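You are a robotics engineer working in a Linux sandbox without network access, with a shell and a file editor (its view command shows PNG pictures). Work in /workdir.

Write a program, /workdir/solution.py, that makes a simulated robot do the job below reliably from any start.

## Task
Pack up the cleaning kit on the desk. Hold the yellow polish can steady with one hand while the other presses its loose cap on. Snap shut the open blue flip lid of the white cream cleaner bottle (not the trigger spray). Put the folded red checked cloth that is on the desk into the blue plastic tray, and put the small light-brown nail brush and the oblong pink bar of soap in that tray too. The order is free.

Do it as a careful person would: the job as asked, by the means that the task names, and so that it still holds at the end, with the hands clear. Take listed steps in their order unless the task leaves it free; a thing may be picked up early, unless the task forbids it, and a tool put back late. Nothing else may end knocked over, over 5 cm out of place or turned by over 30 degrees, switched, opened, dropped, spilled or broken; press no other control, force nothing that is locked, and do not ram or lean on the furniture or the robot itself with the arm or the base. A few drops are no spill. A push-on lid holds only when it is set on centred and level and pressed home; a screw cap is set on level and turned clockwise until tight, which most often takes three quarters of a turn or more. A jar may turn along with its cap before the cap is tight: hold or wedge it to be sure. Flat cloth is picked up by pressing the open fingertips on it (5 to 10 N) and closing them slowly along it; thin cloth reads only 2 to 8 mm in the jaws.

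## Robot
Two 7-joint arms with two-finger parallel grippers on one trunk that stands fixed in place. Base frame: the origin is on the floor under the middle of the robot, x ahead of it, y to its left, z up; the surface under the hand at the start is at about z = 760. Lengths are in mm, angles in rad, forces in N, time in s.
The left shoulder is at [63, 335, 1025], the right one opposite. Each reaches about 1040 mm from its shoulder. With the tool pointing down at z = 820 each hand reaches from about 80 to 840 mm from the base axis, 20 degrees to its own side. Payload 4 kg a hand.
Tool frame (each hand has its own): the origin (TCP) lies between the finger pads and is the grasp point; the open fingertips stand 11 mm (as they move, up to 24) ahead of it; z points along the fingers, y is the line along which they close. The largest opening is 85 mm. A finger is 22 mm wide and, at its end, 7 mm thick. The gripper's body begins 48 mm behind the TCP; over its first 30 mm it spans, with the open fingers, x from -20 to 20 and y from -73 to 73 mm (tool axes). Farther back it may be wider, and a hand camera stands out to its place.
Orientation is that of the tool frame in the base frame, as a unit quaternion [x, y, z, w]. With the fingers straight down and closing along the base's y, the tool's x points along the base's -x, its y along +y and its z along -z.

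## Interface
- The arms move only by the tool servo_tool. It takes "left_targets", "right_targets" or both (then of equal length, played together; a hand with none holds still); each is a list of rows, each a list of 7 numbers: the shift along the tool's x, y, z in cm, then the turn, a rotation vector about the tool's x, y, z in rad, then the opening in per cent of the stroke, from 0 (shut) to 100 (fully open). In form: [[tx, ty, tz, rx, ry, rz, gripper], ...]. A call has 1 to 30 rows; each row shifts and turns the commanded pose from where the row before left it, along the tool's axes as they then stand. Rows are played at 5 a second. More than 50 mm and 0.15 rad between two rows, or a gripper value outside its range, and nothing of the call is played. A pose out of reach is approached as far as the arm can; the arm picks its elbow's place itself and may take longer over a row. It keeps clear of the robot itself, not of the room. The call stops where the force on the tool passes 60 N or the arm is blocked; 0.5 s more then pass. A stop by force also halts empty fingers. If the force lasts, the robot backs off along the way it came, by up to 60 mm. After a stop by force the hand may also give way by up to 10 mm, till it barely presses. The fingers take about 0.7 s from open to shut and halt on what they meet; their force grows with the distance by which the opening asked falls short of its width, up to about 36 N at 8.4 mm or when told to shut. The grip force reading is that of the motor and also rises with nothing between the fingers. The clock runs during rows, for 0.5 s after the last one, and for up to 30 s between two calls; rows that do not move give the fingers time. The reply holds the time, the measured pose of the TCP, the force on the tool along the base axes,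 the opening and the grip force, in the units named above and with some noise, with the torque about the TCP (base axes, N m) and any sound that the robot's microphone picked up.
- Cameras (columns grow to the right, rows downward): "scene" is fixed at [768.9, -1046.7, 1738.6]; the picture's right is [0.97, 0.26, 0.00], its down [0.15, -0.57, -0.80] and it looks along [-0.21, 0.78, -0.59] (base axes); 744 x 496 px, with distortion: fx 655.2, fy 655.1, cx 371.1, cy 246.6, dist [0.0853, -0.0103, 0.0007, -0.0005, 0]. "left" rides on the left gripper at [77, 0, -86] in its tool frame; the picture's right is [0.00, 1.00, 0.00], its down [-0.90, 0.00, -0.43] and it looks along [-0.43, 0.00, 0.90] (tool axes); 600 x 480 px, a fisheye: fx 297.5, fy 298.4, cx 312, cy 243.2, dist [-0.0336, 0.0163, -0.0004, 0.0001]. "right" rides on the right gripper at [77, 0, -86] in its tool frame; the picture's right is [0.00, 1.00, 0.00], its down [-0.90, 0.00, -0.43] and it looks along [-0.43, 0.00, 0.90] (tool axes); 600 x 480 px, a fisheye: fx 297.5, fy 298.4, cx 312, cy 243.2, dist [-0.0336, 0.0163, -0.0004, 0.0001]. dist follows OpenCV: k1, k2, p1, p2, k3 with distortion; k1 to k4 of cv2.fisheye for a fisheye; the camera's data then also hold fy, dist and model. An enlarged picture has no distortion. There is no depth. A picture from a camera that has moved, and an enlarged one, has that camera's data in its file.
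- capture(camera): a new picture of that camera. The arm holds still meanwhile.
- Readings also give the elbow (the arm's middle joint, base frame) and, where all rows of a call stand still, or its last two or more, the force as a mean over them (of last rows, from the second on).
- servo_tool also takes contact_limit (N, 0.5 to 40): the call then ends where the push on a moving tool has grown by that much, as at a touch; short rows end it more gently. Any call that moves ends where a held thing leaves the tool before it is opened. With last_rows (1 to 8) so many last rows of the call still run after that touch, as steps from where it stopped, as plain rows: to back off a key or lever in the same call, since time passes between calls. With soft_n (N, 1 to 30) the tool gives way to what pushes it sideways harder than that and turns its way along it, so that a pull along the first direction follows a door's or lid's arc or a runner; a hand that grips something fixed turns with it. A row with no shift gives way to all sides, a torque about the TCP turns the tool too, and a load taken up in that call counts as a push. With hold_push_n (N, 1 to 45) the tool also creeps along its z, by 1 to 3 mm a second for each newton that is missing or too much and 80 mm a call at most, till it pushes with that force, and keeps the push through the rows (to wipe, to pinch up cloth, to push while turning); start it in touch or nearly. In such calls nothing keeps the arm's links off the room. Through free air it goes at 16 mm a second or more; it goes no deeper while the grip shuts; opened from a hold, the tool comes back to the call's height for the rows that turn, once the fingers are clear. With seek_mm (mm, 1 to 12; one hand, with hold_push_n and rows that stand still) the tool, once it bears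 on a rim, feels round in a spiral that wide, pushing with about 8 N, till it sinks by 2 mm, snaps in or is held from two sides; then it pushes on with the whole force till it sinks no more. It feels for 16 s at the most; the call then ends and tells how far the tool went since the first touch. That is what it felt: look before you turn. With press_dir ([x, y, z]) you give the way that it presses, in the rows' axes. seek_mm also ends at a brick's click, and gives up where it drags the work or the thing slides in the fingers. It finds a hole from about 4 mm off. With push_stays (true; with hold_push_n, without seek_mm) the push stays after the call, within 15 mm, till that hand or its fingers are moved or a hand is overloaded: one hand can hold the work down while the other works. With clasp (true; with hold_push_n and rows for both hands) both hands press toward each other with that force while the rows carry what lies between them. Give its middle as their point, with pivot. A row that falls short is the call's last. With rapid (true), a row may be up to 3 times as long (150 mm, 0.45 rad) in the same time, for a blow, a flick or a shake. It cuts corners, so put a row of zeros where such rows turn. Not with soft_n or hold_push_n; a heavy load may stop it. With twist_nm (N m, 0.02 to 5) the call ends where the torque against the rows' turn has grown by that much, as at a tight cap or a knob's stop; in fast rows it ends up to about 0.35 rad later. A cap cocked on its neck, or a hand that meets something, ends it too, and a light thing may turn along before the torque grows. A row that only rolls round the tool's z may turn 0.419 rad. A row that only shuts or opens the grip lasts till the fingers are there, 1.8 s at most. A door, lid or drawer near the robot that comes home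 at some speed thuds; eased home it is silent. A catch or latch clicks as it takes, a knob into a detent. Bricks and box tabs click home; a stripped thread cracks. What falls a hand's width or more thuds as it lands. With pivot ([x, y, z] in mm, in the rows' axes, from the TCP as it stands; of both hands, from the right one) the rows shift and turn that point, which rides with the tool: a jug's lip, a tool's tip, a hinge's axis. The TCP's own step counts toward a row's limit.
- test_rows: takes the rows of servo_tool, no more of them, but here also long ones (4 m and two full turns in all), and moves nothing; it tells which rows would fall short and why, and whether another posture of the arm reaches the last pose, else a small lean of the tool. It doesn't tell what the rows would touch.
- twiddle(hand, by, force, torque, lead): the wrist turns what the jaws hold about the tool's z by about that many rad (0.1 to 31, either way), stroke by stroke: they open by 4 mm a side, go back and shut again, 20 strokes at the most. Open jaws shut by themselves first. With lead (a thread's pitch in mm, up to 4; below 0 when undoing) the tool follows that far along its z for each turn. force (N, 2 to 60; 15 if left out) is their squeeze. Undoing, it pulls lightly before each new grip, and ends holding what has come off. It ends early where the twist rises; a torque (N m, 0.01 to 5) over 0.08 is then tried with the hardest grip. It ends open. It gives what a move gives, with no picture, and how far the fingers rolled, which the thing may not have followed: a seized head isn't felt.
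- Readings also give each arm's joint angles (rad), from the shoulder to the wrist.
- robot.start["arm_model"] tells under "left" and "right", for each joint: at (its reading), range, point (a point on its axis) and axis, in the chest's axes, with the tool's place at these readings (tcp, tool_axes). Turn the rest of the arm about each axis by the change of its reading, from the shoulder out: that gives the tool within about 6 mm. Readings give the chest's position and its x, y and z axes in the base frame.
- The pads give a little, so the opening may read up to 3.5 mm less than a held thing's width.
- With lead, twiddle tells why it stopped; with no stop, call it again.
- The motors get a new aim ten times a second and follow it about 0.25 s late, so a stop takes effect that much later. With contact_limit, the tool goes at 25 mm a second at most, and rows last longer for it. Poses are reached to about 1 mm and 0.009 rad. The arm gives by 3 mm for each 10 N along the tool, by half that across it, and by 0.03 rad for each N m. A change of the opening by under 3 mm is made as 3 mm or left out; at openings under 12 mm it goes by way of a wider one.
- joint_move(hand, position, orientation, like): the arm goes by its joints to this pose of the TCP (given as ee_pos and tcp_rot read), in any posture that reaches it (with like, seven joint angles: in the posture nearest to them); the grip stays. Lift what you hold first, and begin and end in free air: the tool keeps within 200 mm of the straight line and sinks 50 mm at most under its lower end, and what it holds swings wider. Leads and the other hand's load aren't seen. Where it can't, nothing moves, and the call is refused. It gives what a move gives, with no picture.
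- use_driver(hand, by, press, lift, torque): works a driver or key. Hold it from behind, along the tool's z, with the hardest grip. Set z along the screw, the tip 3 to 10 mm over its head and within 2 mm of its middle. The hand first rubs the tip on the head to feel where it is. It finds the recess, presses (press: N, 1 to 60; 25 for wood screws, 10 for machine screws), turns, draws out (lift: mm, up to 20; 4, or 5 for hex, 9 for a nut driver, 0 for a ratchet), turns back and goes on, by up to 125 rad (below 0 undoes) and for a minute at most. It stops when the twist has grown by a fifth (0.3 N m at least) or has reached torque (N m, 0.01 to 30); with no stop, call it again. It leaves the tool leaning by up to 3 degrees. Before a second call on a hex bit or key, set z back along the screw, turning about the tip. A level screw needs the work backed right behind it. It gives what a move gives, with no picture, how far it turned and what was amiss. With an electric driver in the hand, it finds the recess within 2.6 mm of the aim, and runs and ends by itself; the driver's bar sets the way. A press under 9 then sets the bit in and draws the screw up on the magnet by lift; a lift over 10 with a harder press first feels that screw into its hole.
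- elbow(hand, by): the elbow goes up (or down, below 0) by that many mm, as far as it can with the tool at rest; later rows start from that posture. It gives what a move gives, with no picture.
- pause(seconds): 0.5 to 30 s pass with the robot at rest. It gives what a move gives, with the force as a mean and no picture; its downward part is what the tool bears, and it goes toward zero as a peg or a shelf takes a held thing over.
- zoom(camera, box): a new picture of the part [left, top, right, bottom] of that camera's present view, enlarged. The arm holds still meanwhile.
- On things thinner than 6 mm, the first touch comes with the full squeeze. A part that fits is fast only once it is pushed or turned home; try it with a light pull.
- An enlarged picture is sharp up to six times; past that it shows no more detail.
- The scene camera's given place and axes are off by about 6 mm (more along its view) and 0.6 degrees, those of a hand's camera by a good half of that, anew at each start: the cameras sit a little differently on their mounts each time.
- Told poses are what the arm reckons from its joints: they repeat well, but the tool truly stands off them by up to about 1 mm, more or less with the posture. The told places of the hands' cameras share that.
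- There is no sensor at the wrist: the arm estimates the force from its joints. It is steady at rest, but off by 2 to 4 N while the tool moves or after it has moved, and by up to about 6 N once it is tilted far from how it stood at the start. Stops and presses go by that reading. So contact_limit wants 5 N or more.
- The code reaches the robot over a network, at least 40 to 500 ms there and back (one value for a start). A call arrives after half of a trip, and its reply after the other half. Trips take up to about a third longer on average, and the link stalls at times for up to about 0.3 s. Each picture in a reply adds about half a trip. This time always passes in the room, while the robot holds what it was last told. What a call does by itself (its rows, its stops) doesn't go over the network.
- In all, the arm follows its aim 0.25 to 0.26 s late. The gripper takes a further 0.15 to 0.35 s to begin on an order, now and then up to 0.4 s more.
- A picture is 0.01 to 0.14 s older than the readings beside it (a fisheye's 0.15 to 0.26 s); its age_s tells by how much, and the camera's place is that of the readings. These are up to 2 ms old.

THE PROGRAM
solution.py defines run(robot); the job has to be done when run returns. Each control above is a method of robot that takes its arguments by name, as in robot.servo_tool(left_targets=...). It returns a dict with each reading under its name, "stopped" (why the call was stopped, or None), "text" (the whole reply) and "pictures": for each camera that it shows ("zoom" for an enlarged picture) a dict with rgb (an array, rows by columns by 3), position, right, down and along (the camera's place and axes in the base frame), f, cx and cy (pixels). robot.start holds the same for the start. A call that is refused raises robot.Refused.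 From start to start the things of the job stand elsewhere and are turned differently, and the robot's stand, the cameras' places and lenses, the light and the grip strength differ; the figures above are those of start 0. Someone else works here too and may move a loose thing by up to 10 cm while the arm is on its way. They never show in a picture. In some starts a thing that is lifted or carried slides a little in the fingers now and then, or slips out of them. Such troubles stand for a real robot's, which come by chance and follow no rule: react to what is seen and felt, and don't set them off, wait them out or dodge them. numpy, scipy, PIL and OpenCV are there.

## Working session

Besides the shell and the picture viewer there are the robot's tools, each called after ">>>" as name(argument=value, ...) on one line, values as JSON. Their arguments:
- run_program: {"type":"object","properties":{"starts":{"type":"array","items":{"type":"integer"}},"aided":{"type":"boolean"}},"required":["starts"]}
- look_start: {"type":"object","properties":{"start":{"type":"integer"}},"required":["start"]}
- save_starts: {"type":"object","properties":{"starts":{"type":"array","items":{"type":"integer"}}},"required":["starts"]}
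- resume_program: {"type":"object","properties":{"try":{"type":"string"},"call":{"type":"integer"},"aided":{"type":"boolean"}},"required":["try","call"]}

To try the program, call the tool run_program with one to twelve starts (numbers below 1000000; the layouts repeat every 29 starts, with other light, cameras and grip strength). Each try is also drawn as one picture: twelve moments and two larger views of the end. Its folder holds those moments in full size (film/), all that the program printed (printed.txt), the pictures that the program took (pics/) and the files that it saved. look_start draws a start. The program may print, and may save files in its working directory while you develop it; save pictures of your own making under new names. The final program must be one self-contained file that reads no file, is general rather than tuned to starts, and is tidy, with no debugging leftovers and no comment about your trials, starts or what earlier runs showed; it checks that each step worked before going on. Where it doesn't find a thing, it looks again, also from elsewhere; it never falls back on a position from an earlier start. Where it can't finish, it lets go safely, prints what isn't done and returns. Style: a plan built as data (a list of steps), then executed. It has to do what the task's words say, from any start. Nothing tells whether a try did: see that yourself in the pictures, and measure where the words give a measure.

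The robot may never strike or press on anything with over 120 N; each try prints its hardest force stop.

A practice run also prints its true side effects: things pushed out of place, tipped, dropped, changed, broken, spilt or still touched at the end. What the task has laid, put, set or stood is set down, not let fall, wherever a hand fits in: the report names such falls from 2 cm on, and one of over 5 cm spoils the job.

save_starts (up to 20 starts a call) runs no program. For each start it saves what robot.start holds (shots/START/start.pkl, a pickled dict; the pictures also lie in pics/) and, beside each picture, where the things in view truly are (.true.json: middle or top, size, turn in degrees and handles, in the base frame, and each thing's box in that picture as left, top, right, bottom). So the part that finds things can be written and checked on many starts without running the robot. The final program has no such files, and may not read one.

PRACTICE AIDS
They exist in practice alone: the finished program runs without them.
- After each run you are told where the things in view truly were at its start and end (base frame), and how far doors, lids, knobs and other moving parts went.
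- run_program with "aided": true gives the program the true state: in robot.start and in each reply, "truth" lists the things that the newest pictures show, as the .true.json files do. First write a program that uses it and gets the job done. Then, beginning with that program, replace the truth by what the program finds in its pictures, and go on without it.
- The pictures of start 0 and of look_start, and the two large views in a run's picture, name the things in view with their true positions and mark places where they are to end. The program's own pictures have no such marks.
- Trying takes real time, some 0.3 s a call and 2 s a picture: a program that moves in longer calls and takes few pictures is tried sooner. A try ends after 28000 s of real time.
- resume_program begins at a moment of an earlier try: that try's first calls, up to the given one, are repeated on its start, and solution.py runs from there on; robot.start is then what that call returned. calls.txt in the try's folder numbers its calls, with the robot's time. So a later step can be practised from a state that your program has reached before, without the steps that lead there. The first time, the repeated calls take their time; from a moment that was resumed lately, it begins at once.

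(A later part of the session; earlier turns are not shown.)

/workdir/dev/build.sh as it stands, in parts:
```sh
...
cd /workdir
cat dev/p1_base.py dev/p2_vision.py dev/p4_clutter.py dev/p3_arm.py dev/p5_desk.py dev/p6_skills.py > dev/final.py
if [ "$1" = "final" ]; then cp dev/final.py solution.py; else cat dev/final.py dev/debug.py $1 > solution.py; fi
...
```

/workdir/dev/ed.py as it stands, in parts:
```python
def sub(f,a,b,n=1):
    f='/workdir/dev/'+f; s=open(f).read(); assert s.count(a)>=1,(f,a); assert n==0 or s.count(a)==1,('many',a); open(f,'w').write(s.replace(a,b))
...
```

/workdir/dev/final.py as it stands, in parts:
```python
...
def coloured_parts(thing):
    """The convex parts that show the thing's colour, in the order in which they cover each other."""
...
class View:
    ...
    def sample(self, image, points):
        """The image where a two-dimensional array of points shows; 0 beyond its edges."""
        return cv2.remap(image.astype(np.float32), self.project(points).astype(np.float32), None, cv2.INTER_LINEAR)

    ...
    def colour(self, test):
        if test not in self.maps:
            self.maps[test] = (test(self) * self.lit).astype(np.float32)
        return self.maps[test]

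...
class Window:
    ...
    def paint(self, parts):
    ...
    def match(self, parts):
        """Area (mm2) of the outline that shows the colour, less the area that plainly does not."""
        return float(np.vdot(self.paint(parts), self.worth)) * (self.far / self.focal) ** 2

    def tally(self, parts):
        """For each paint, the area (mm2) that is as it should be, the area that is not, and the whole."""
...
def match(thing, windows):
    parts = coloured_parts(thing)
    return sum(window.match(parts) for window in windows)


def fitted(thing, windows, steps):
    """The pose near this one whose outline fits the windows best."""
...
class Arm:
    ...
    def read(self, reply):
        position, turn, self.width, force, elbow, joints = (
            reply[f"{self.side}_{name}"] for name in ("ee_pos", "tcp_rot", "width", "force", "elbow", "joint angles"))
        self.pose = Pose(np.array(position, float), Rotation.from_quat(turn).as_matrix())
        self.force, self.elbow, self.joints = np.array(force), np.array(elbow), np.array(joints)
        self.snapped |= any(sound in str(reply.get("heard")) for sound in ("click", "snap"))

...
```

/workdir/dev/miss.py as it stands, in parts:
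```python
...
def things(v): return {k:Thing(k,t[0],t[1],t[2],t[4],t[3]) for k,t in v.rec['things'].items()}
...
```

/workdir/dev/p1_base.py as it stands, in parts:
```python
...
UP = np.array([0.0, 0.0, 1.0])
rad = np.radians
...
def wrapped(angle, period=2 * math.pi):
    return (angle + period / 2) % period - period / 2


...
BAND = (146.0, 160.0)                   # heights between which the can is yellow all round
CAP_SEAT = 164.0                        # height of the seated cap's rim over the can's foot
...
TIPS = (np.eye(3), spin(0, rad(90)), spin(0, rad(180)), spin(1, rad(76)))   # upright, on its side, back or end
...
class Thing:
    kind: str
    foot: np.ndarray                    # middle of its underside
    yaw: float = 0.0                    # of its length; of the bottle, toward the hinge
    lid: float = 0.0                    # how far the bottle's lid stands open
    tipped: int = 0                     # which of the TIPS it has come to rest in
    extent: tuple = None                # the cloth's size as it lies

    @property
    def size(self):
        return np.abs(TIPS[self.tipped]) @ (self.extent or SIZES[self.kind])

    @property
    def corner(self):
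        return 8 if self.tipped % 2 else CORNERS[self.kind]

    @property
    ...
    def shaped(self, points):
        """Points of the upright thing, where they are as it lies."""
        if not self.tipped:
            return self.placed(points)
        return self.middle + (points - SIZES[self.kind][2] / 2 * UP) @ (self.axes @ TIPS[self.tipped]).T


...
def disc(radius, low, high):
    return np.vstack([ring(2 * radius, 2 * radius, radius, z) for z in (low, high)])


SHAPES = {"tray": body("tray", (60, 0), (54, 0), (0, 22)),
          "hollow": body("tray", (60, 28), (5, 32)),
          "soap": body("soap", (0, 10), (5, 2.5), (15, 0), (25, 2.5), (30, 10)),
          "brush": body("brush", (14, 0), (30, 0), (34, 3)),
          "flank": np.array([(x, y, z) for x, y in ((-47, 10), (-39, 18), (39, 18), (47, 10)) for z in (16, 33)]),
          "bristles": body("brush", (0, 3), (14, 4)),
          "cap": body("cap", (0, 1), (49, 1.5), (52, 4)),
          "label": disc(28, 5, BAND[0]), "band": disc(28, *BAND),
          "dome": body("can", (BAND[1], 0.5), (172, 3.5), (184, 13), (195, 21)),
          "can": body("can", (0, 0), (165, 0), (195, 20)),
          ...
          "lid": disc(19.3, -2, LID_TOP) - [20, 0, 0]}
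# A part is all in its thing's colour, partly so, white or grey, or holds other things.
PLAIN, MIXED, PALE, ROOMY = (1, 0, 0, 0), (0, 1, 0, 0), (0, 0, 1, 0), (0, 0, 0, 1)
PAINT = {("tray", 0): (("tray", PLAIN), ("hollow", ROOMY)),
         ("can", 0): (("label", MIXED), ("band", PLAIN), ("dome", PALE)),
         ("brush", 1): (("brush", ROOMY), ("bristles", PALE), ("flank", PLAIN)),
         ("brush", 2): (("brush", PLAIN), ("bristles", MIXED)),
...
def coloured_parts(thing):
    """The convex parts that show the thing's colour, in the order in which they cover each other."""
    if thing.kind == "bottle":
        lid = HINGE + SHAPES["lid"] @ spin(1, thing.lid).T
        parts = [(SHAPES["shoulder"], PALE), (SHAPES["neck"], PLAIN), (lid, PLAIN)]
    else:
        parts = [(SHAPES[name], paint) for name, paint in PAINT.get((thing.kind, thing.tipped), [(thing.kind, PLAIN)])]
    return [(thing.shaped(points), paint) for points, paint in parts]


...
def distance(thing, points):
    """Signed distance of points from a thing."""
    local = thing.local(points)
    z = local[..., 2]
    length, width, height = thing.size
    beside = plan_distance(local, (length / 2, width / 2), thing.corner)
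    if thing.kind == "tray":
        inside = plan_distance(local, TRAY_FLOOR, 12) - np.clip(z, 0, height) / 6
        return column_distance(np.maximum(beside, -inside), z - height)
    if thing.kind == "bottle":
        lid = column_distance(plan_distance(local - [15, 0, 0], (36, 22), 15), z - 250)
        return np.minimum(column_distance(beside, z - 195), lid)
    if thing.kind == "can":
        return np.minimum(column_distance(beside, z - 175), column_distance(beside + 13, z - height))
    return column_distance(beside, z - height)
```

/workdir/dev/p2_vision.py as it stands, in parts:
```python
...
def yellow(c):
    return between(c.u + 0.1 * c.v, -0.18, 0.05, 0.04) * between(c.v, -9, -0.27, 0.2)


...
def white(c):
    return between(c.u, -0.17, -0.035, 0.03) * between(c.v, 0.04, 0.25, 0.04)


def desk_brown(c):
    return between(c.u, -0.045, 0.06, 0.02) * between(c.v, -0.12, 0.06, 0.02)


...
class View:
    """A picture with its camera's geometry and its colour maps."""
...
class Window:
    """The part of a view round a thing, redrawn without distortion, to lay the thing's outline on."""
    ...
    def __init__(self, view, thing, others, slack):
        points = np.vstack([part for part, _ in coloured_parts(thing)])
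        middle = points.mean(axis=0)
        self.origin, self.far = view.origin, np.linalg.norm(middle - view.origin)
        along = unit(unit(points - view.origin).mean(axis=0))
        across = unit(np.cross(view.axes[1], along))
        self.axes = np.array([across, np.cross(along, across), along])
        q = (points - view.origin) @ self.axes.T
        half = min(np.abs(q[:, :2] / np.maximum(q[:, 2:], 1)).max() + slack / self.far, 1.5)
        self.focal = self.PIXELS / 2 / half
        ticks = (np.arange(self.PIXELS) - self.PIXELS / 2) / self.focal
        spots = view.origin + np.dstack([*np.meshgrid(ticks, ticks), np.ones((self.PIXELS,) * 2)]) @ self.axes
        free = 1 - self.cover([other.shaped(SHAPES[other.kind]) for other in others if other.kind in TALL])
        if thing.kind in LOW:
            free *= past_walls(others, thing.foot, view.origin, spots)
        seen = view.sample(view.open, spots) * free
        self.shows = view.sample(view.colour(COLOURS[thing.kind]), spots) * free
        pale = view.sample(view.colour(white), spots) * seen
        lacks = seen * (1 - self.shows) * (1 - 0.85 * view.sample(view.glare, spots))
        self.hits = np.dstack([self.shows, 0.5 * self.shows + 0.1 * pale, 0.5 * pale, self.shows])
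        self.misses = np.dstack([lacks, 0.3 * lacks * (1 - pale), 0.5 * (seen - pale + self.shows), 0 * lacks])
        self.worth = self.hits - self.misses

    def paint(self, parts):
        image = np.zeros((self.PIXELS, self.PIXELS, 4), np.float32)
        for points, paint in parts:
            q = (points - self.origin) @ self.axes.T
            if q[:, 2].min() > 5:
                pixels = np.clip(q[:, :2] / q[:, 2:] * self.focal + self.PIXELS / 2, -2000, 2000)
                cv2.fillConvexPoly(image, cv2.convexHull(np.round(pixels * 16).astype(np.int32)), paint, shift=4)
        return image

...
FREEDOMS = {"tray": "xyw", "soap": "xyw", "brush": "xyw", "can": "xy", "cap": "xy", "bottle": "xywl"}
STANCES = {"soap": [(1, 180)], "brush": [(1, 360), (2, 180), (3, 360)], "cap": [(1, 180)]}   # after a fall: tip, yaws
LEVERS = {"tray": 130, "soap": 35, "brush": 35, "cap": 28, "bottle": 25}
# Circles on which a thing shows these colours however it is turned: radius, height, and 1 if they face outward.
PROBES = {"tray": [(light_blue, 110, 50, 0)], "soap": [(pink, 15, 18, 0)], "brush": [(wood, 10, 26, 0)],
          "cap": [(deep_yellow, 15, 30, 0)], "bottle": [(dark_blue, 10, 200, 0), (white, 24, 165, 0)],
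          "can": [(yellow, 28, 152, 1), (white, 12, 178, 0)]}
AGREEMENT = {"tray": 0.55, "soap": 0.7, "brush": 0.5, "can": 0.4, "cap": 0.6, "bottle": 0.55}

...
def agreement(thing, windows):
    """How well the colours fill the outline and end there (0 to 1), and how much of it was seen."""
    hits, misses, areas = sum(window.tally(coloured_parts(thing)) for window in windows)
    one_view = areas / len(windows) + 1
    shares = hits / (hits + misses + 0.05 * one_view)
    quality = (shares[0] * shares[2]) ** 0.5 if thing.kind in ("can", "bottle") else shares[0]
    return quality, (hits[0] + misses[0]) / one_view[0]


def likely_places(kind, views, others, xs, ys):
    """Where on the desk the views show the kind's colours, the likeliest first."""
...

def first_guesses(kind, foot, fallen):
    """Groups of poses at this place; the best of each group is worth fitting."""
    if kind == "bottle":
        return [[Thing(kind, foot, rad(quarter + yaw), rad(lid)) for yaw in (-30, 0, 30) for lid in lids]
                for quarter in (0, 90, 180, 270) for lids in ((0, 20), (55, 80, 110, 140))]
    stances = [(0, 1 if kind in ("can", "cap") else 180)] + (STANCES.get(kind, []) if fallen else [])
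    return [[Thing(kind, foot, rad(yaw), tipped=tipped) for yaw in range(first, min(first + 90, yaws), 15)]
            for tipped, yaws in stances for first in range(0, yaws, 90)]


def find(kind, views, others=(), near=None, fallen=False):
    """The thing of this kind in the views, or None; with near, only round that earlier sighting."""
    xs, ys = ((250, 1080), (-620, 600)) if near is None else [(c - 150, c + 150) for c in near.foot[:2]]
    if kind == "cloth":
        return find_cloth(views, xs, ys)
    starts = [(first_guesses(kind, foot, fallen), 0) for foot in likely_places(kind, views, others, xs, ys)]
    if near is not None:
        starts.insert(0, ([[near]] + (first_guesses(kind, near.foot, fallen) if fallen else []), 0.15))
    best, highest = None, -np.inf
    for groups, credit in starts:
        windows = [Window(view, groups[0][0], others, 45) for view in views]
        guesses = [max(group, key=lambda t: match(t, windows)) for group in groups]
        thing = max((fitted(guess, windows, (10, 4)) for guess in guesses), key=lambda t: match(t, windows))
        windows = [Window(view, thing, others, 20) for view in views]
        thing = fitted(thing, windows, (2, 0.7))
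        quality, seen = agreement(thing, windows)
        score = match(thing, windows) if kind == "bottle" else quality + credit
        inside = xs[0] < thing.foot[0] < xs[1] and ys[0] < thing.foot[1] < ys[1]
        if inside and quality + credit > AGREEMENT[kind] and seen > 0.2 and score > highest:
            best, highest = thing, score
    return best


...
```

```bash
cd /workdir && cp final_v4.py solution.py; ls runs | tail -5; ls runs/*/log.txt | wc -l; grep -h "\[can " runs/*/log.txt | head -5; tail -n +60 dev/debug.py
```

```text
049_start809
050_start809
051_start809
052_start809
053_start809
115
#121 t261 l 2 [775.4,21.8,877.9] [-59,85] F[-3,1,-0] w85.1 J[-0.1,1.4,1.1,-1.1,-0.4]   [can [-21,1,-3] t0]
#118 t285 l 2 [843,-116.9,876.2] [-41,85] F[2,-0,-2] w85.1 J[-0.2,1.2,0.5,-0.8,-0.1]   [can [-20,-1,-11] t0]
#117 t290 l 2 [679.6,-105.8,878.8] [-59,85] F[2,-1,-2] w85.3 J[-0.2,1.6,0.8,-1.1,-0.1]   [can [-22,-1,4] t0]
#126 t299 l 10 [702.1,70,885.3] [-8,85] F[4,0,-5] w56.4 J[-0.2,2,-0.4,-1.4,0.2]   [can [-21,-1,8] t0]
#127 t301 l 6 6 [702.6,69.8,878.5] [-8,85] F[3,1,-2] w56.4 J[-0.2,2,-0.4,-1.5,0.2] STOP r5 touch pose now li  [can [-20,-0,7] t0]
_run=run
def run(robot):
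    try: _run(_Spy(robot))
    except Exception: _log(traceback.format_exc()); raise
    finally:
        open('log.txt','w').write('\n'.join(_LOG)+'\n'); pickle.dump(_VIEWS,open('views.pkl','wb'))
_play=Arm.play
def _play2(self,rows,**o):
    start,w0=self.pose,self.width; r=_play(self,rows,**o); desk=_S.get('desk')
    if desk and desk.clutter:
        P=[start]
        for row in ([] if r else rows): q=P[-1]; P.append(Pose(q.p+q.R@np.array(row[:3])*10,q.R@Rotation.from_rotvec(row[3:6]).as_matrix()))
        P.append(self.pose); P=Pose(np.array([q.p for q in P]),np.array([q.R for q in P]))
        B=arm_balls(self.side,P,min(max(w0,self.width),85)); B[-1]=arm_balls(self.side,self.pose,min(self.width,85),None,self.elbow); nf=np.r_[hand_balls(85)[:,2]<-60,np.ones(12,bool)]
        G={k:(distance(t,B[...,:3])-B[...,3]) for k,t in desk.things.items() if k!='cloth'}; G['clutter']=desk.clutter.distance(B[...,:3])-B[...,3]
        ob=desk.other(self).balls(); G['arm']=(cdist(B[...,:3].reshape(-1,3),ob[:,:3])-ob[:,3]).min(1).reshape(B.shape[:2])-B[...,3]
        for k,g in G.items():
            if k in _S.get('needs',()) and k!='tray' or k==self.held: g=np.where(nf,g,99)
            if g.min()<9: _log(f"   NEAR#{_S['n']}",self.side[0],k,f'{g.min():.0f} ball{np.argmin(g.min(0))}')
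    return r
Arm.play=_play2
_co=carry_out
def carry_out(desk,step): _S['needs']=step.needs; _co(desk,step)
```

```bash
cd /workdir; python3 - <<'E'
import cv2,numpy as np
a=cv2.imread('runs/049_start809/p_scene.png'); b=cv2.imread('runs/049_start809/p_left.png')
b=cv2.resize(b,(620,496)); cv2.imwrite('view/a.png',np.hstack([a,b]))
E
python3 - <<'E'
import glob,re
n=c=0; 
for f in sorted(glob.glob('/workdir/runs/0[2-3]*/log.txt')):
    L=open(f).read()
    if 'press the cap' not in L: continue
    n+=1
    rows=re.findall(r'#\d+ t\d+ [lr] (\d+) \[([-\d.]+),([-\d.]+),(88[3-9][\d.]*)\] \[-?\d+,8[3-7]\].* w(5[\d.]+)',L)
    if rows: c+=1; print(f.split('/')[-2],[(r[0],r[1],r[2],r[4]) for r in rows])
print(n,c)
E
```

```text
020_start40 [('15', '747.7', '165.6', '55.9'), ('15', '747.4', '26', '56.7')]
020_start47 [('10', '723.8', '14.6', '56.8'), ('8', '755.5', '-41.4', '56.3')]
021_start59 [('10', '706.5', '70.5', '55.9')]
022_start59 [('10', '705.9', '69.8', '55.9'), ('11', '796.2', '71', '55.9')]
022_start63 [('21', '751.2', '111.8', '56.0'), ('21', '924.7', '212.8', '56.0')]
022_start66 [('1', '752.3', '-260.5', '56.4')]
023_start68 [('15', '784.8', '-70.9', '56.5'), ('15', '785.4', '68.6', '56.7')]
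023_start72 [('10', '840.9', '-37.3', '56.3'), ('11', '886.7', '-116.5', '56.3')]
023_start73 [('15', '823.7', '-8.3', '56.4'), ('16', '891.6', '-131.3', '56.4')]
023_start77 [('15', '723.9', '59', '56.3'), ('15', '845.5', '128.7', '56.3')]
024_start71 [('6', '713.7', '312.9', '55.9'), ('6', '736.1', '273.7', '56.4')]
024_start74 [('10', '771.7', '-27.3', '56.3'), ('10', '847.9', '-73', '56.3')]
025_start88 [('10', '707.8', '71.1', '56.1'), ('10', '796.3', '71.3', '56.1')]
025_start92 [('21', '751.6', '112.5', '56.2'), ('21', '925.7', '212.7', '56.2')]
028_start50 [('21', '764.6', '107.9', '56.9')]
028_start53 [('10', '819.6', '35.7', '56.3'), ('10', '910.1', '33.7', '56.3')]
028_start55 [('15', '789.4', '-95.6', '56.4'), ('16', '930.8', '-96.2', '56.4')]
028_start57 [('21', '762.6', '81.3', '56.4'), ('22', '936.4', '181.3', '56.4')]
029_start53 [('15', '786.6', '-35.4', '56.0'), ('16', '908.2', '35.6', '56.0')]
029_start79 [('21', '764', '110.2', '56.4'), ('21', '936.8', '210.7', '56.4')]
029_start82 [('15', '785.9', '-35.1', '56.0'), ('15', '906.5', '36.4', '56.0')]
029_start84 [('15', '808.2', '-164.7', '56.0'), ('15', '928.4', '-94.3', '56.0')]
029_start86 [('21', '762.4', '81.4', '56.0'), ('21', '935.2', '181.9', '56.0')]
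030_start137 [('21', '762', '109.8', '56.8'), ('22', '935.8', '210', '56.8')]
59 24
```

View /workdir/view/a.png

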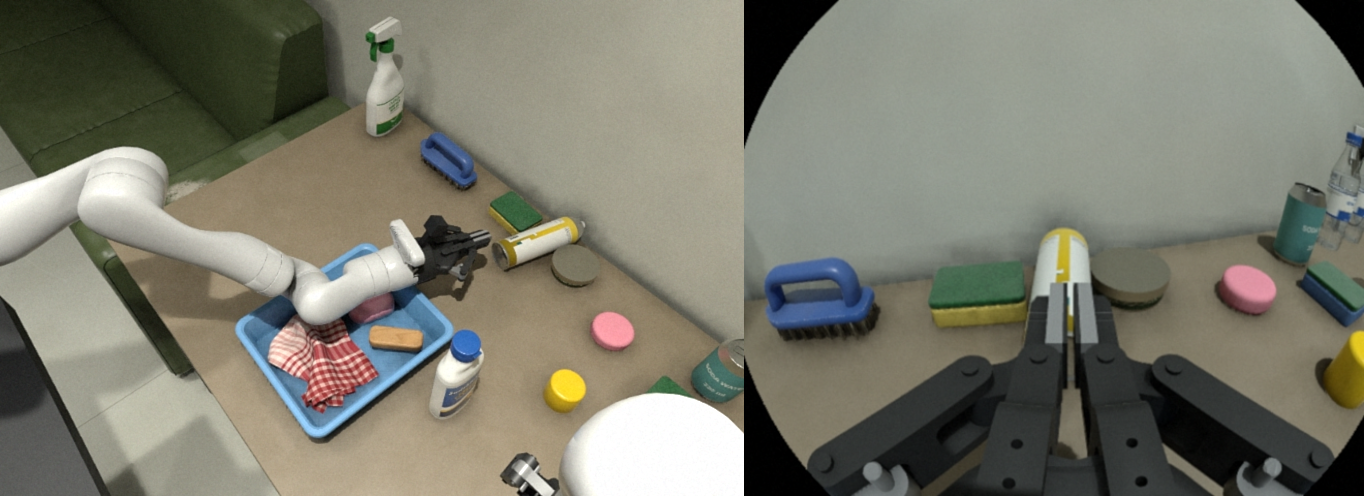

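```bash
cd /workdir && mkdir -p dev_v4 && cp dev/p?_*.py dev_v4/
cat dev/ed.py; sed -n 44,127p final_v4.py; cat runs/048_start809/pics/195_right.json; cat dev/drop.py | head -30; cat dev/only.py
```

```text
def sub(f,a,b,n=1):
    f='/workdir/dev/'+f; s=open(f).read(); assert s.count(a)>=1,(f,a); assert n==0 or s.count(a)==1,('many',a); open(f,'w').write(s.replace(a,b))
def cut(f,a,b,new):
    f='/workdir/dev/'+f; s=open(f).read(); i=s.index(a); j=s.index(b,i) if b else len(s); open(f,'w').write(s[:i]+new+s[j:])
# --------------------------------------------------------------------------- geometry

def unit(v):
    return v / np.linalg.norm(v, axis=-1, keepdims=True)


def spin(axis, angle):
    """Rotation matrices about a coordinate axis (0, 1 or 2), one for each angle."""
    angle = np.asarray(angle, float)
    i, j = (axis + 1) % 3, (axis + 2) % 3
    m = np.zeros(angle.shape + (3, 3))
    m[..., axis, axis] = 1
    m[..., i, i] = m[..., j, j] = np.cos(angle)
    m[..., j, i], m[..., i, j] = np.sin(angle), -np.sin(angle)
    return m


def facing(heading, pitch, bank=0.0):
    """Tool axes with the camera toward heading and the fingers swung that way from straight
    down by pitch; bank tips the line along which they close."""
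    return spin(2, heading) @ spin(0, bank) @ spin(1, -np.asarray(pitch)) @ np.diag([1.0, -1.0, -1.0])


def stacked(*columns):
    """Vectors from their coordinates, each of which may be a number or an array."""
    return np.stack(np.broadcast_arrays(*columns), axis=-1).astype(float)


def grid(*axes):
    """Every combination of the axes' values, as one flat array for each axis."""
    return [a.ravel() for a in np.meshgrid(*axes, indexing="ij")]


def wrapped(angle, period=2 * math.pi):
    return (angle + period / 2) % period - period / 2


@dataclass
class Pose:
    """One pose of a tool, or an array of them."""
    p: np.ndarray
    R: np.ndarray

    def __getitem__(self, index):
        return Pose(self.p[index], self.R[index])

    def shifted(self, by):
        return Pose(self.p + by, self.R)

    def raised(self, mm):
        return self.shifted(mm * UP)

    def backed(self, mm):
        return self.shifted(-mm * self.R[..., 2])

    def carry(self, points):
        """Points given in the tool's axes, in the base frame."""
        return self.p[..., None, :] + points @ np.swapaxes(self.R, -1, -2)

    def attitude(self):
        """The heading and the pitch, as facing takes them."""
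        return math.atan2(self.R[0, 1], -self.R[1, 1]), math.atan2(self.R[2, 0], -self.R[2, 2])

    def turn_to(self, other):
        """The rotation vector that leads to another pose, in this one's axes."""
        return Rotation.from_matrix(np.swapaxes(self.R, -1, -2) @ other.R).as_rotvec()

    def gap(self, other):
        """The distance and the angle to another pose."""
        return np.linalg.norm(other.p - self.p, axis=-1), np.linalg.norm(self.turn_to(other), axis=-1)

    def toward(self, other, count):
        """This many poses, evenly spaced from this one to another, along a new first axis."""
        turns = np.linspace(0, self.turn_to(other), count)
        turns = Rotation.from_rotvec(turns.reshape(-1, 3)).as_matrix().reshape(turns.shape + (3,))
        return Pose(np.linspace(self.p, other.p, count), self.R @ turns)


def turned_about(point, R):
    """Poses that share one point."""
    return Pose(np.tile(point, (len(R), 1)), R)


# --------------------------------------------------------------------------- the things
{"position": [451.3, -338.4, 1243.3], "right": [0.0842, -0.9965, 0.0009], "down": [-0.9795, -0.0829, -0.1835], "along": [0.1829, 0.0146, -0.983], "f": 297.5, "cx": 312.0, "cy": 243.2, "fy": 298.4, "dist": [-0.0336, 0.0163, -0.0004, 0.0001], "model": "fisheye", "age_s": 0.246}
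# ---- DEV: deliberate drops in mid-carry
import random
_DROPS=dict(soap=1,brush=1,cap=1,cloth=1); ROUNDS=1
_travel=Desk.travel
def _tv(self,arm,goal):
    k=arm.held
    if _DROPS.get(k,0)>0 and arm.pose.gap(goal)[0]>80 and not _S.get('putting'):
        _DROPS[k]-=1; got=[]; play=arm.play
        arm.play=lambda rows,**o: got.extend(rows); arm.follow(self.route(arm,goal),25); arm.play=play
        n=max(1,int(len(got)*random.uniform(*dict(cloth=(.3,.55),cap=(.2,.7)).get(k,(.25,.6))))); w=min(100,(arm.width+(12 if k!='cloth' else 45))/.85)
        rows=got[:n]+[r[:6]+[w] for r in got[n:n+4]]+[[0]*6+[w]]*4
        arm.play(rows); arm.play([arm.row()]*3); _log('DROP',k,n,len(got),_r(arm.pose.p)); raise Trouble('dropped '+k)
    return _travel(self,arm,goal)
Desk.travel=_tv
_pb=put_back
def put_back(desk,arm):
    _S['putting']=True
    try: _pb(desk,arm)
    finally: _S['putting']=False

# ---- DEV: a part of the plan, with things already handled
def _only(steps,handled):
    global PLAN,ROUNDS
    PLAN=[PLAN[i] for i in steps]; ROUNDS=1
    init=Desk.__init__
    def _i(self,robot): init(self,robot); self.handled=set(handled)
    Desk.__init__=_i
```

```bash
cd /workdir && python3 - <<'E'
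import cv2,numpy as np
n=['199_left','201_left','204_right','206_right','211_right','213_left']
ims=[cv2.imread(f'runs/048_start809/pics/{k}.png') for k in n]
for im,k in zip(ims,n): cv2.putText(im,k,(8,470),0,.7,(0,255,255),2)
cv2.imwrite('view/a.png',cv2.resize(np.vstack([np.hstack(ims[:3]),np.hstack(ims[3:])]),None,fx=.8,fy=.8,interpolation=cv2.INTER_AREA))
E
```

```text
(no output)
```

View /workdir/view/a.png

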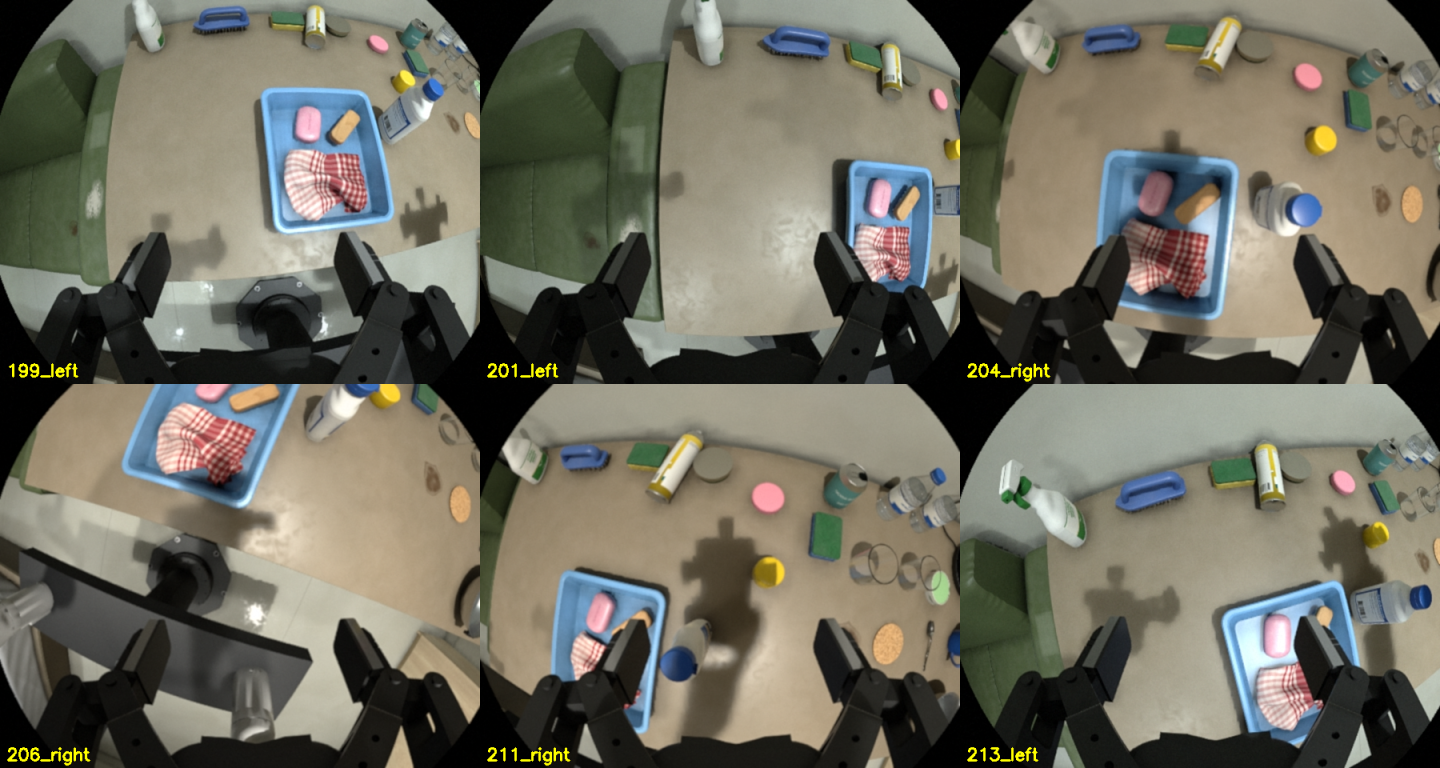

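```bash
cd /workdir && python3 - <<'E'
exec(open('/workdir/dev/ed.py').read())
sub('p1_base.py','''    extent: tuple = None                # the cloth's size as it lies
''','''    extent: tuple = None                # the cloth's size as it lies
    capped: bool = False                # whether the can has its cap on
''')
sub('p1_base.py','''          "label": disc(28, 5, BAND[0]), "band": disc(28, *BAND),
''','''          "base": disc(28, 0, 3), "label": disc(28, 5, BAND[0]), "band": disc(28, *BAND),
''')
sub('p1_base.py','''# A part is all in its thing's colour, partly so, white or grey, or holds other things.
PLAIN, MIXED, PALE, ROOMY = (1, 0, 0, 0), (0, 1, 0, 0), (0, 0, 1, 0), (0, 0, 0, 1)
''','''# A part is all in its thing's colour, partly so, white or grey, holds other things, or mirrors them.
PLAIN, MIXED, PALE, ROOMY, SHINY = (1, 0, 0, 0), (0, 1, 0, 0), (0, 0, 1, 0), (0, 0, 0, 1), (0, 0, 0, 0)
''')
sub('p1_base.py','''         ("brush", 1):''','''         ("can", 1): (("base", SHINY), ("label", MIXED), ("band", PLAIN), ("dome", PALE)),
         ("brush", 1):''')
sub('p1_base.py','''    return [(thing.shaped(points), paint) for points, paint in parts]
''','''    if thing.capped:
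        parts[-1] = SHAPES["cap"] + CAP_SEAT * UP, PLAIN
    return [(thing.shaped(points), paint) for points, paint in parts]
''')
sub('p1_base.py','''    if thing.kind == "can":
        return np.minimum(column''','''    if thing.kind == "can" and not thing.tipped:
        return np.minimum(column''')
sub('p2_vision.py','''        self.origin, self.far = view.origin, np.linalg.norm(middle - view.origin)
''','''        self.kind, self.origin, self.far = thing.kind, view.origin, np.linalg.norm(middle - view.origin)
''')
sub('p2_vision.py','''        image = np.zeros((self.PIXELS, self.PIXELS, 4), np.float32)
''','''        image = np.zeros((self.PIXELS, self.PIXELS, 4), np.float32)
        if self.kind == "can":  # either end may face the camera
            parts = sorted(parts, key=lambda part: -np.linalg.norm(part[0].mean(axis=0) - self.origin))
''')
sub('p2_vision.py','''STANCES = {"soap": [(1, 180)], "brush": [(1, 360), (2, 180), (3, 360)], "cap": [(1, 180)]}   # after a fall: tip, yaws
LEVERS = {"tray": 130, "soap": 35, "brush": 35, "cap": 28, "bottle": 25}
''','''# How a thing may lie after a fall: which of the TIPS, and over how many degrees its yaw ranges.
STANCES = {"soap": [(1, 180)], "brush": [(1, 360), (2, 180), (3, 360)], "cap": [(1, 180)], "can": [(1, 360)]}
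LEVERS = {"tray": 130, "soap": 35, "brush": 35, "can": 70, "cap": 28, "bottle": 25}
''')
sub('p2_vision.py','''          "can": [(yellow, 28, 152, 1), (white, 12, 178, 0)]}
''','''          "can": [(yellow, 28, 152, 1), (white, 12, 178, 0)],
          "fallen can": [(yellow_or_white, 20, 35, 0), (yellow, 55, 35, 0)]}
''')
sub('p2_vision.py','''def desk_brown(c):''','''def yellow_or_white(c):
    return np.maximum(yellow(c), white(c))


def desk_brown(c):''')
sub('p2_vision.py','''if thing.kind in ("can", "bottle") else shares[0]''','''if thing.kind in ("can", "bottle") and not thing.capped else shares[0]''')
sub('p2_vision.py','''def first_guesses(kind, foot, fallen):''','''def first_guesses(kind, foot, fallen, capped):''')
sub('p2_vision.py','''Thing(kind, foot, rad(yaw), tipped=tipped) for yaw''','''Thing(kind, foot, rad(yaw), tipped=tipped, capped=capped) for yaw''')
sub('p2_vision.py','''def find(kind, views, others=(), near=None, fallen=False):''','''def find(kind, views, others=(), near=None, fallen=False, capped=False):''')
sub('p2_vision.py','''    xs, ys = ((250, 1080), (-620, 600)) if near is None''','''    xs, ys = ((250, 1120), (-620, 600)) if near is None''') if 0 else None
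sub('p2_vision.py','''    starts = [(first_guesses(kind, foot, fallen), 0) for foot in likely_places(kind, views, others, xs, ys)]
    if near is not None:
        starts.insert(0, ([[near]] + (first_guesses(kind, near.foot, fallen) if fallen else []), 0.15))
''','''    starts = [(first_guesses(kind, foot, fallen, capped), 0)
              for look in ([kind, "fallen can"] if fallen and kind == "can" else [kind])
              for foot in likely_places(look, views, others, xs, ys)]
    if near is not None:
        starts.insert(0, ([[near]] + (first_guesses(kind, near.foot, fallen, capped) if fallen else []), 0.15))
''')
E
cat > dev/v9.py <<'E'
import json,sys,time
exec(''.join(open(f'/workdir/dev/{p}.py').read() for p in('p1_base','p2_vision')))
D='/workdir/runs/048_start809/pics/'
def load(n,tint=None):
    p=json.load(open(D+n+'.json')); p['rgb']=cv2.imread(D+n+'.png')[...,::-1]; return View(p,tint)
T={s:load(n).tint for s,n in(('right','005_right'),('left','006_left'))}
V=lambda *ns:[load(n,T[n.split('_')[1]]) for n in ns]
near=Thing('can',np.array([868.,-96,760]))
for ns in (('195_right','199_left','201_left','204_right'),('206_right','208_left','211_right','213_left'),('217_right','221_left','223_left','225_right'),('211_right','213_left')):
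    vs=V(*ns)
    print(likely_places('fallen can',vs,[],(250,1080),(-620,600))[:,:2].tolist())
    for nr in (None,near):
        t0=time.time(); t=find('can',vs,[],nr,True)
        print('  ',ns[0],nr is not None,t and (t.foot.round(),t.tipped,round(np.degrees(wrapped(t.yaw-math.pi/2))),np.round(agreement(t,[Window(v,t,[],20) for v in vs]),2)),round(time.time()-t0,1))
E
python3 dev/v9.py
```

```text
[[794.0, -380.0], [1010.0, -124.0], [842.0, -340.0]]
   195_right False None 3.0
   195_right True None 2.5
[[1010.0, -124.0], [1058.0, -132.0], [834.0, -332.0]]
   206_right False None 2.7
   206_right True None 2.1
[[794.0, -380.0], [1010.0, -124.0], [850.0, -348.0]]
   217_right False None 2.9
   217_right True None 2.5
[[1010.0, -124.0], [1058.0, -132.0], [794.0, -372.0], [850.0, -364.0], [810.0, -332.0]]
   211_right False None 2.2
   211_right True None 1.4
```

```bash
cd /workdir && cat >> dev/v9.py <<'E'
vs=V('195_right','199_left','201_left','204_right'); v2=V('211_right','213_left')
t=Thing('can',np.array([1033.,-133,760]),rad(70),tipped=1)
rows=[]
for views in (vs,v2):
    W=[Window(v,t,[],20) for v in views]
    for f in (t,fitted(t,W,(4,2,.7)),fitted(replace(t,yaw=t.yaw+math.pi),W,(10,4,2,.7))):
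        h,m,a=sum(w.tally(coloured_parts(f)) for w in W); print(f.foot.round(),round(np.degrees(f.yaw)),round(match(f,W)),np.round(agreement(f,W),2),(h/(h+m+1)).round(2))
ims=[]
for v in vs[1:]+v2:
    w=Window(v,t,[],20); ticks=(np.arange(200)-100)/w.focal
    spots=v.origin+np.dstack([*np.meshgrid(ticks,ticks),np.ones((200,200))])@w.axes
    L=v.sample(v.light,spots); rgb=np.dstack([L*np.exp(v.sample(v.v,spots)+v.tint[1]),L,L*np.exp(v.sample(v.u,spots)+v.tint[0])]).clip(0,255)
    a=np.dstack([v.sample(v.colour(white),spots),w.shows,w.shows])*255
    p=w.paint(coloured_parts(t))[...,[2,1,0]]*255
    ims.append(np.vstack([rgb,a,.5*p+.5*rgb]))
cv2.imwrite('/workdir/view/a.png',cv2.resize(np.hstack(ims).astype(np.uint8),None,fx=1.3,fy=1.3))
E
python3 dev/v9.py | tail -6
```

```text
[1033. -133.  760.] 70 717 [0.26 4.02] [0.44 0.61 0.16 0.  ]
[1040. -133.  760.] 73 1850 [0.42 4.06] [0.59 0.64 0.31 0.  ]
[1095. -148.  760.] 259 998 [0.35 2.94] [0.21 0.66 0.58 0.  ]
[1033. -133.  760.] 70 1138 [0.32 1.99] [0.58 0.68 0.19 0.  ]
[1041. -129.  760.] 75 2077 [0.6  2.03] [0.75 0.69 0.51 0.  ]
[1083. -140.  760.] 259 1391 [0.38 1.4 ] [0.26 0.77 0.62 0.  ]
```

View /workdir/view/a.png

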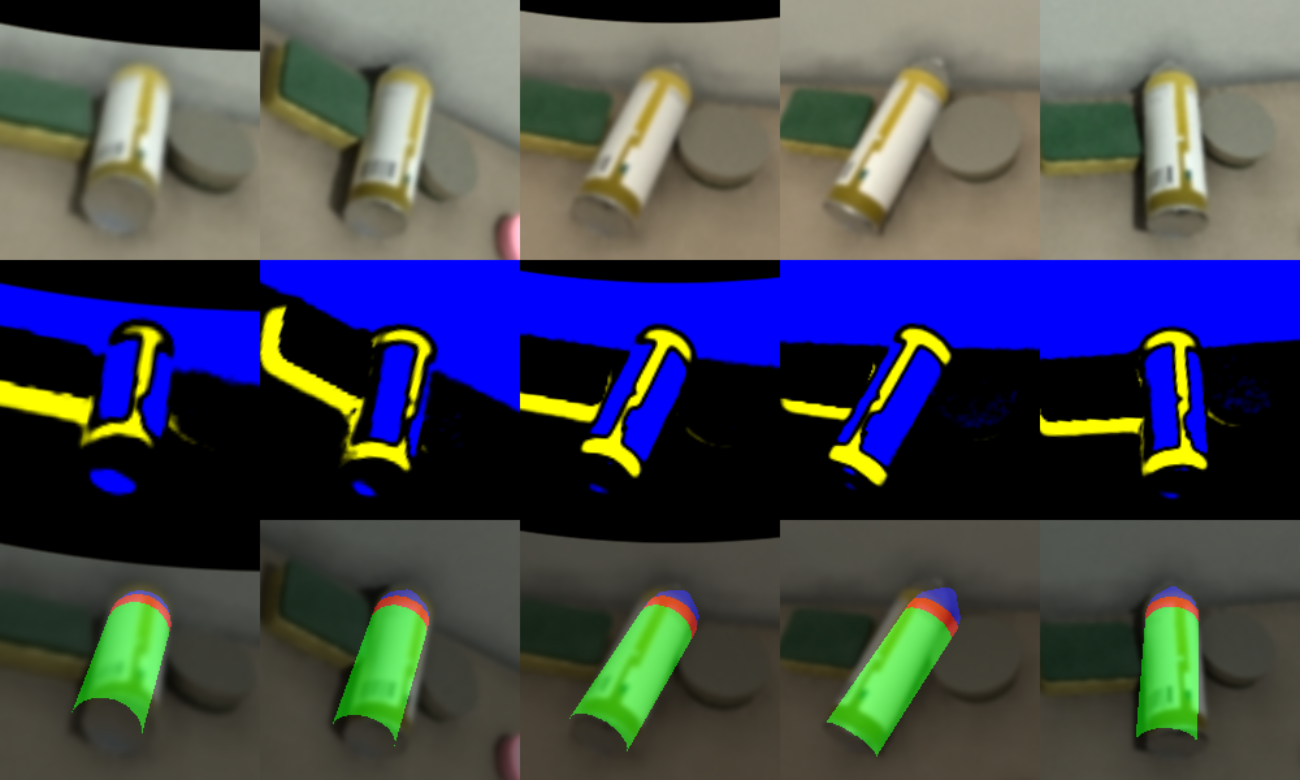

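```bash
cd /workdir && python3 - <<'E'
exec(open('/workdir/dev/ed.py').read())
sub('p1_base.py','''          "base": disc(28, 0, 3), "label": disc(28, 5, BAND[0]), "band": disc(28, *BAND),
''','''          "base": disc(28, 0, 3), "hem": disc(28, 3, 19), "label": disc(28, 5, BAND[0]), "band": disc(28, *BAND),
''')
sub('p1_base.py','''(("base", SHINY), ("label", MIXED), ("band", PLAIN), ("dome", PALE))''','''(("base", SHINY), ("hem", PLAIN), ("waist", MIXED), ("band", PLAIN), ("dome", PALE))''')
sub('p1_base.py','''          "base": disc(28, 0, 3), "hem": disc(28, 3, 19), "label": disc(28, 5, BAND[0]), "band": disc(28, *BAND),
''','''          "label": disc(28, 5, BAND[0]), "band": disc(28, *BAND),
          "base": disc(28, 0, 3), "hem": disc(28, 3, 19), "waist": disc(28, 19, BAND[0]),
''')
sub('p2_vision.py','''    quality = (shares[0] * shares[2]) ** 0.5 if thing.kind in ("can", "bottle") and not thing.capped else shares[0]
''','''    second = {"bottle": 2, "can": 1 if thing.tipped or thing.capped else 2}.get(thing.kind, 0)
    quality = (shares[0] * shares[second]) ** 0.5
''')
E
python3 dev/v9.py
```

```text
[[794.0, -380.0], [1010.0, -124.0], [842.0, -340.0]]
   195_right False (array([1039., -132.,  760.]), 1, -16, array([0.6, 4.1])) 3.7
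   195_right True None 3.1
[[1010.0, -124.0], [1058.0, -132.0], [834.0, -332.0]]
   206_right False (array([1039., -131.,  760.]), 1, -15, array([0.65, 2.4 ])) 3.9
   206_right True None 2.6
[[794.0, -380.0], [1010.0, -124.0], [850.0, -348.0]]
   217_right False (array([ 850., -397.,  760.]), 1, -52, array([0.56, 3.84])) 3.7
   217_right True None 2.9
[[1010.0, -124.0], [1058.0, -132.0], [794.0, -372.0], [850.0, -364.0], [810.0, -332.0]]
   211_right False (array([1039., -131.,  760.]), 1, -15, array([0.65, 2.03])) 2.5
   211_right True None 1.4
[1033. -133.  760.] 70 498 [0.52 4.11] [0.49 0.6  0.16 0.  ]
[1039. -132.  760.] 74 2220 [0.6 4.1] [0.65 0.59 0.25 0.  ]
[1102. -147.  760.] 263 698 [0.35 2.56] [0.2  0.65 0.58 0.  ]
[1033. -133.  760.] 70 1175 [0.59 2.03] [0.6  0.66 0.18 0.  ]
[1040. -132.  760.] 75 2477 [0.65 2.03] [0.77 0.63 0.48 0.  ]
[1101. -144.  760.] 266 925 [0.41 1.45] [0.25 0.77 0.58 0.  ]
```

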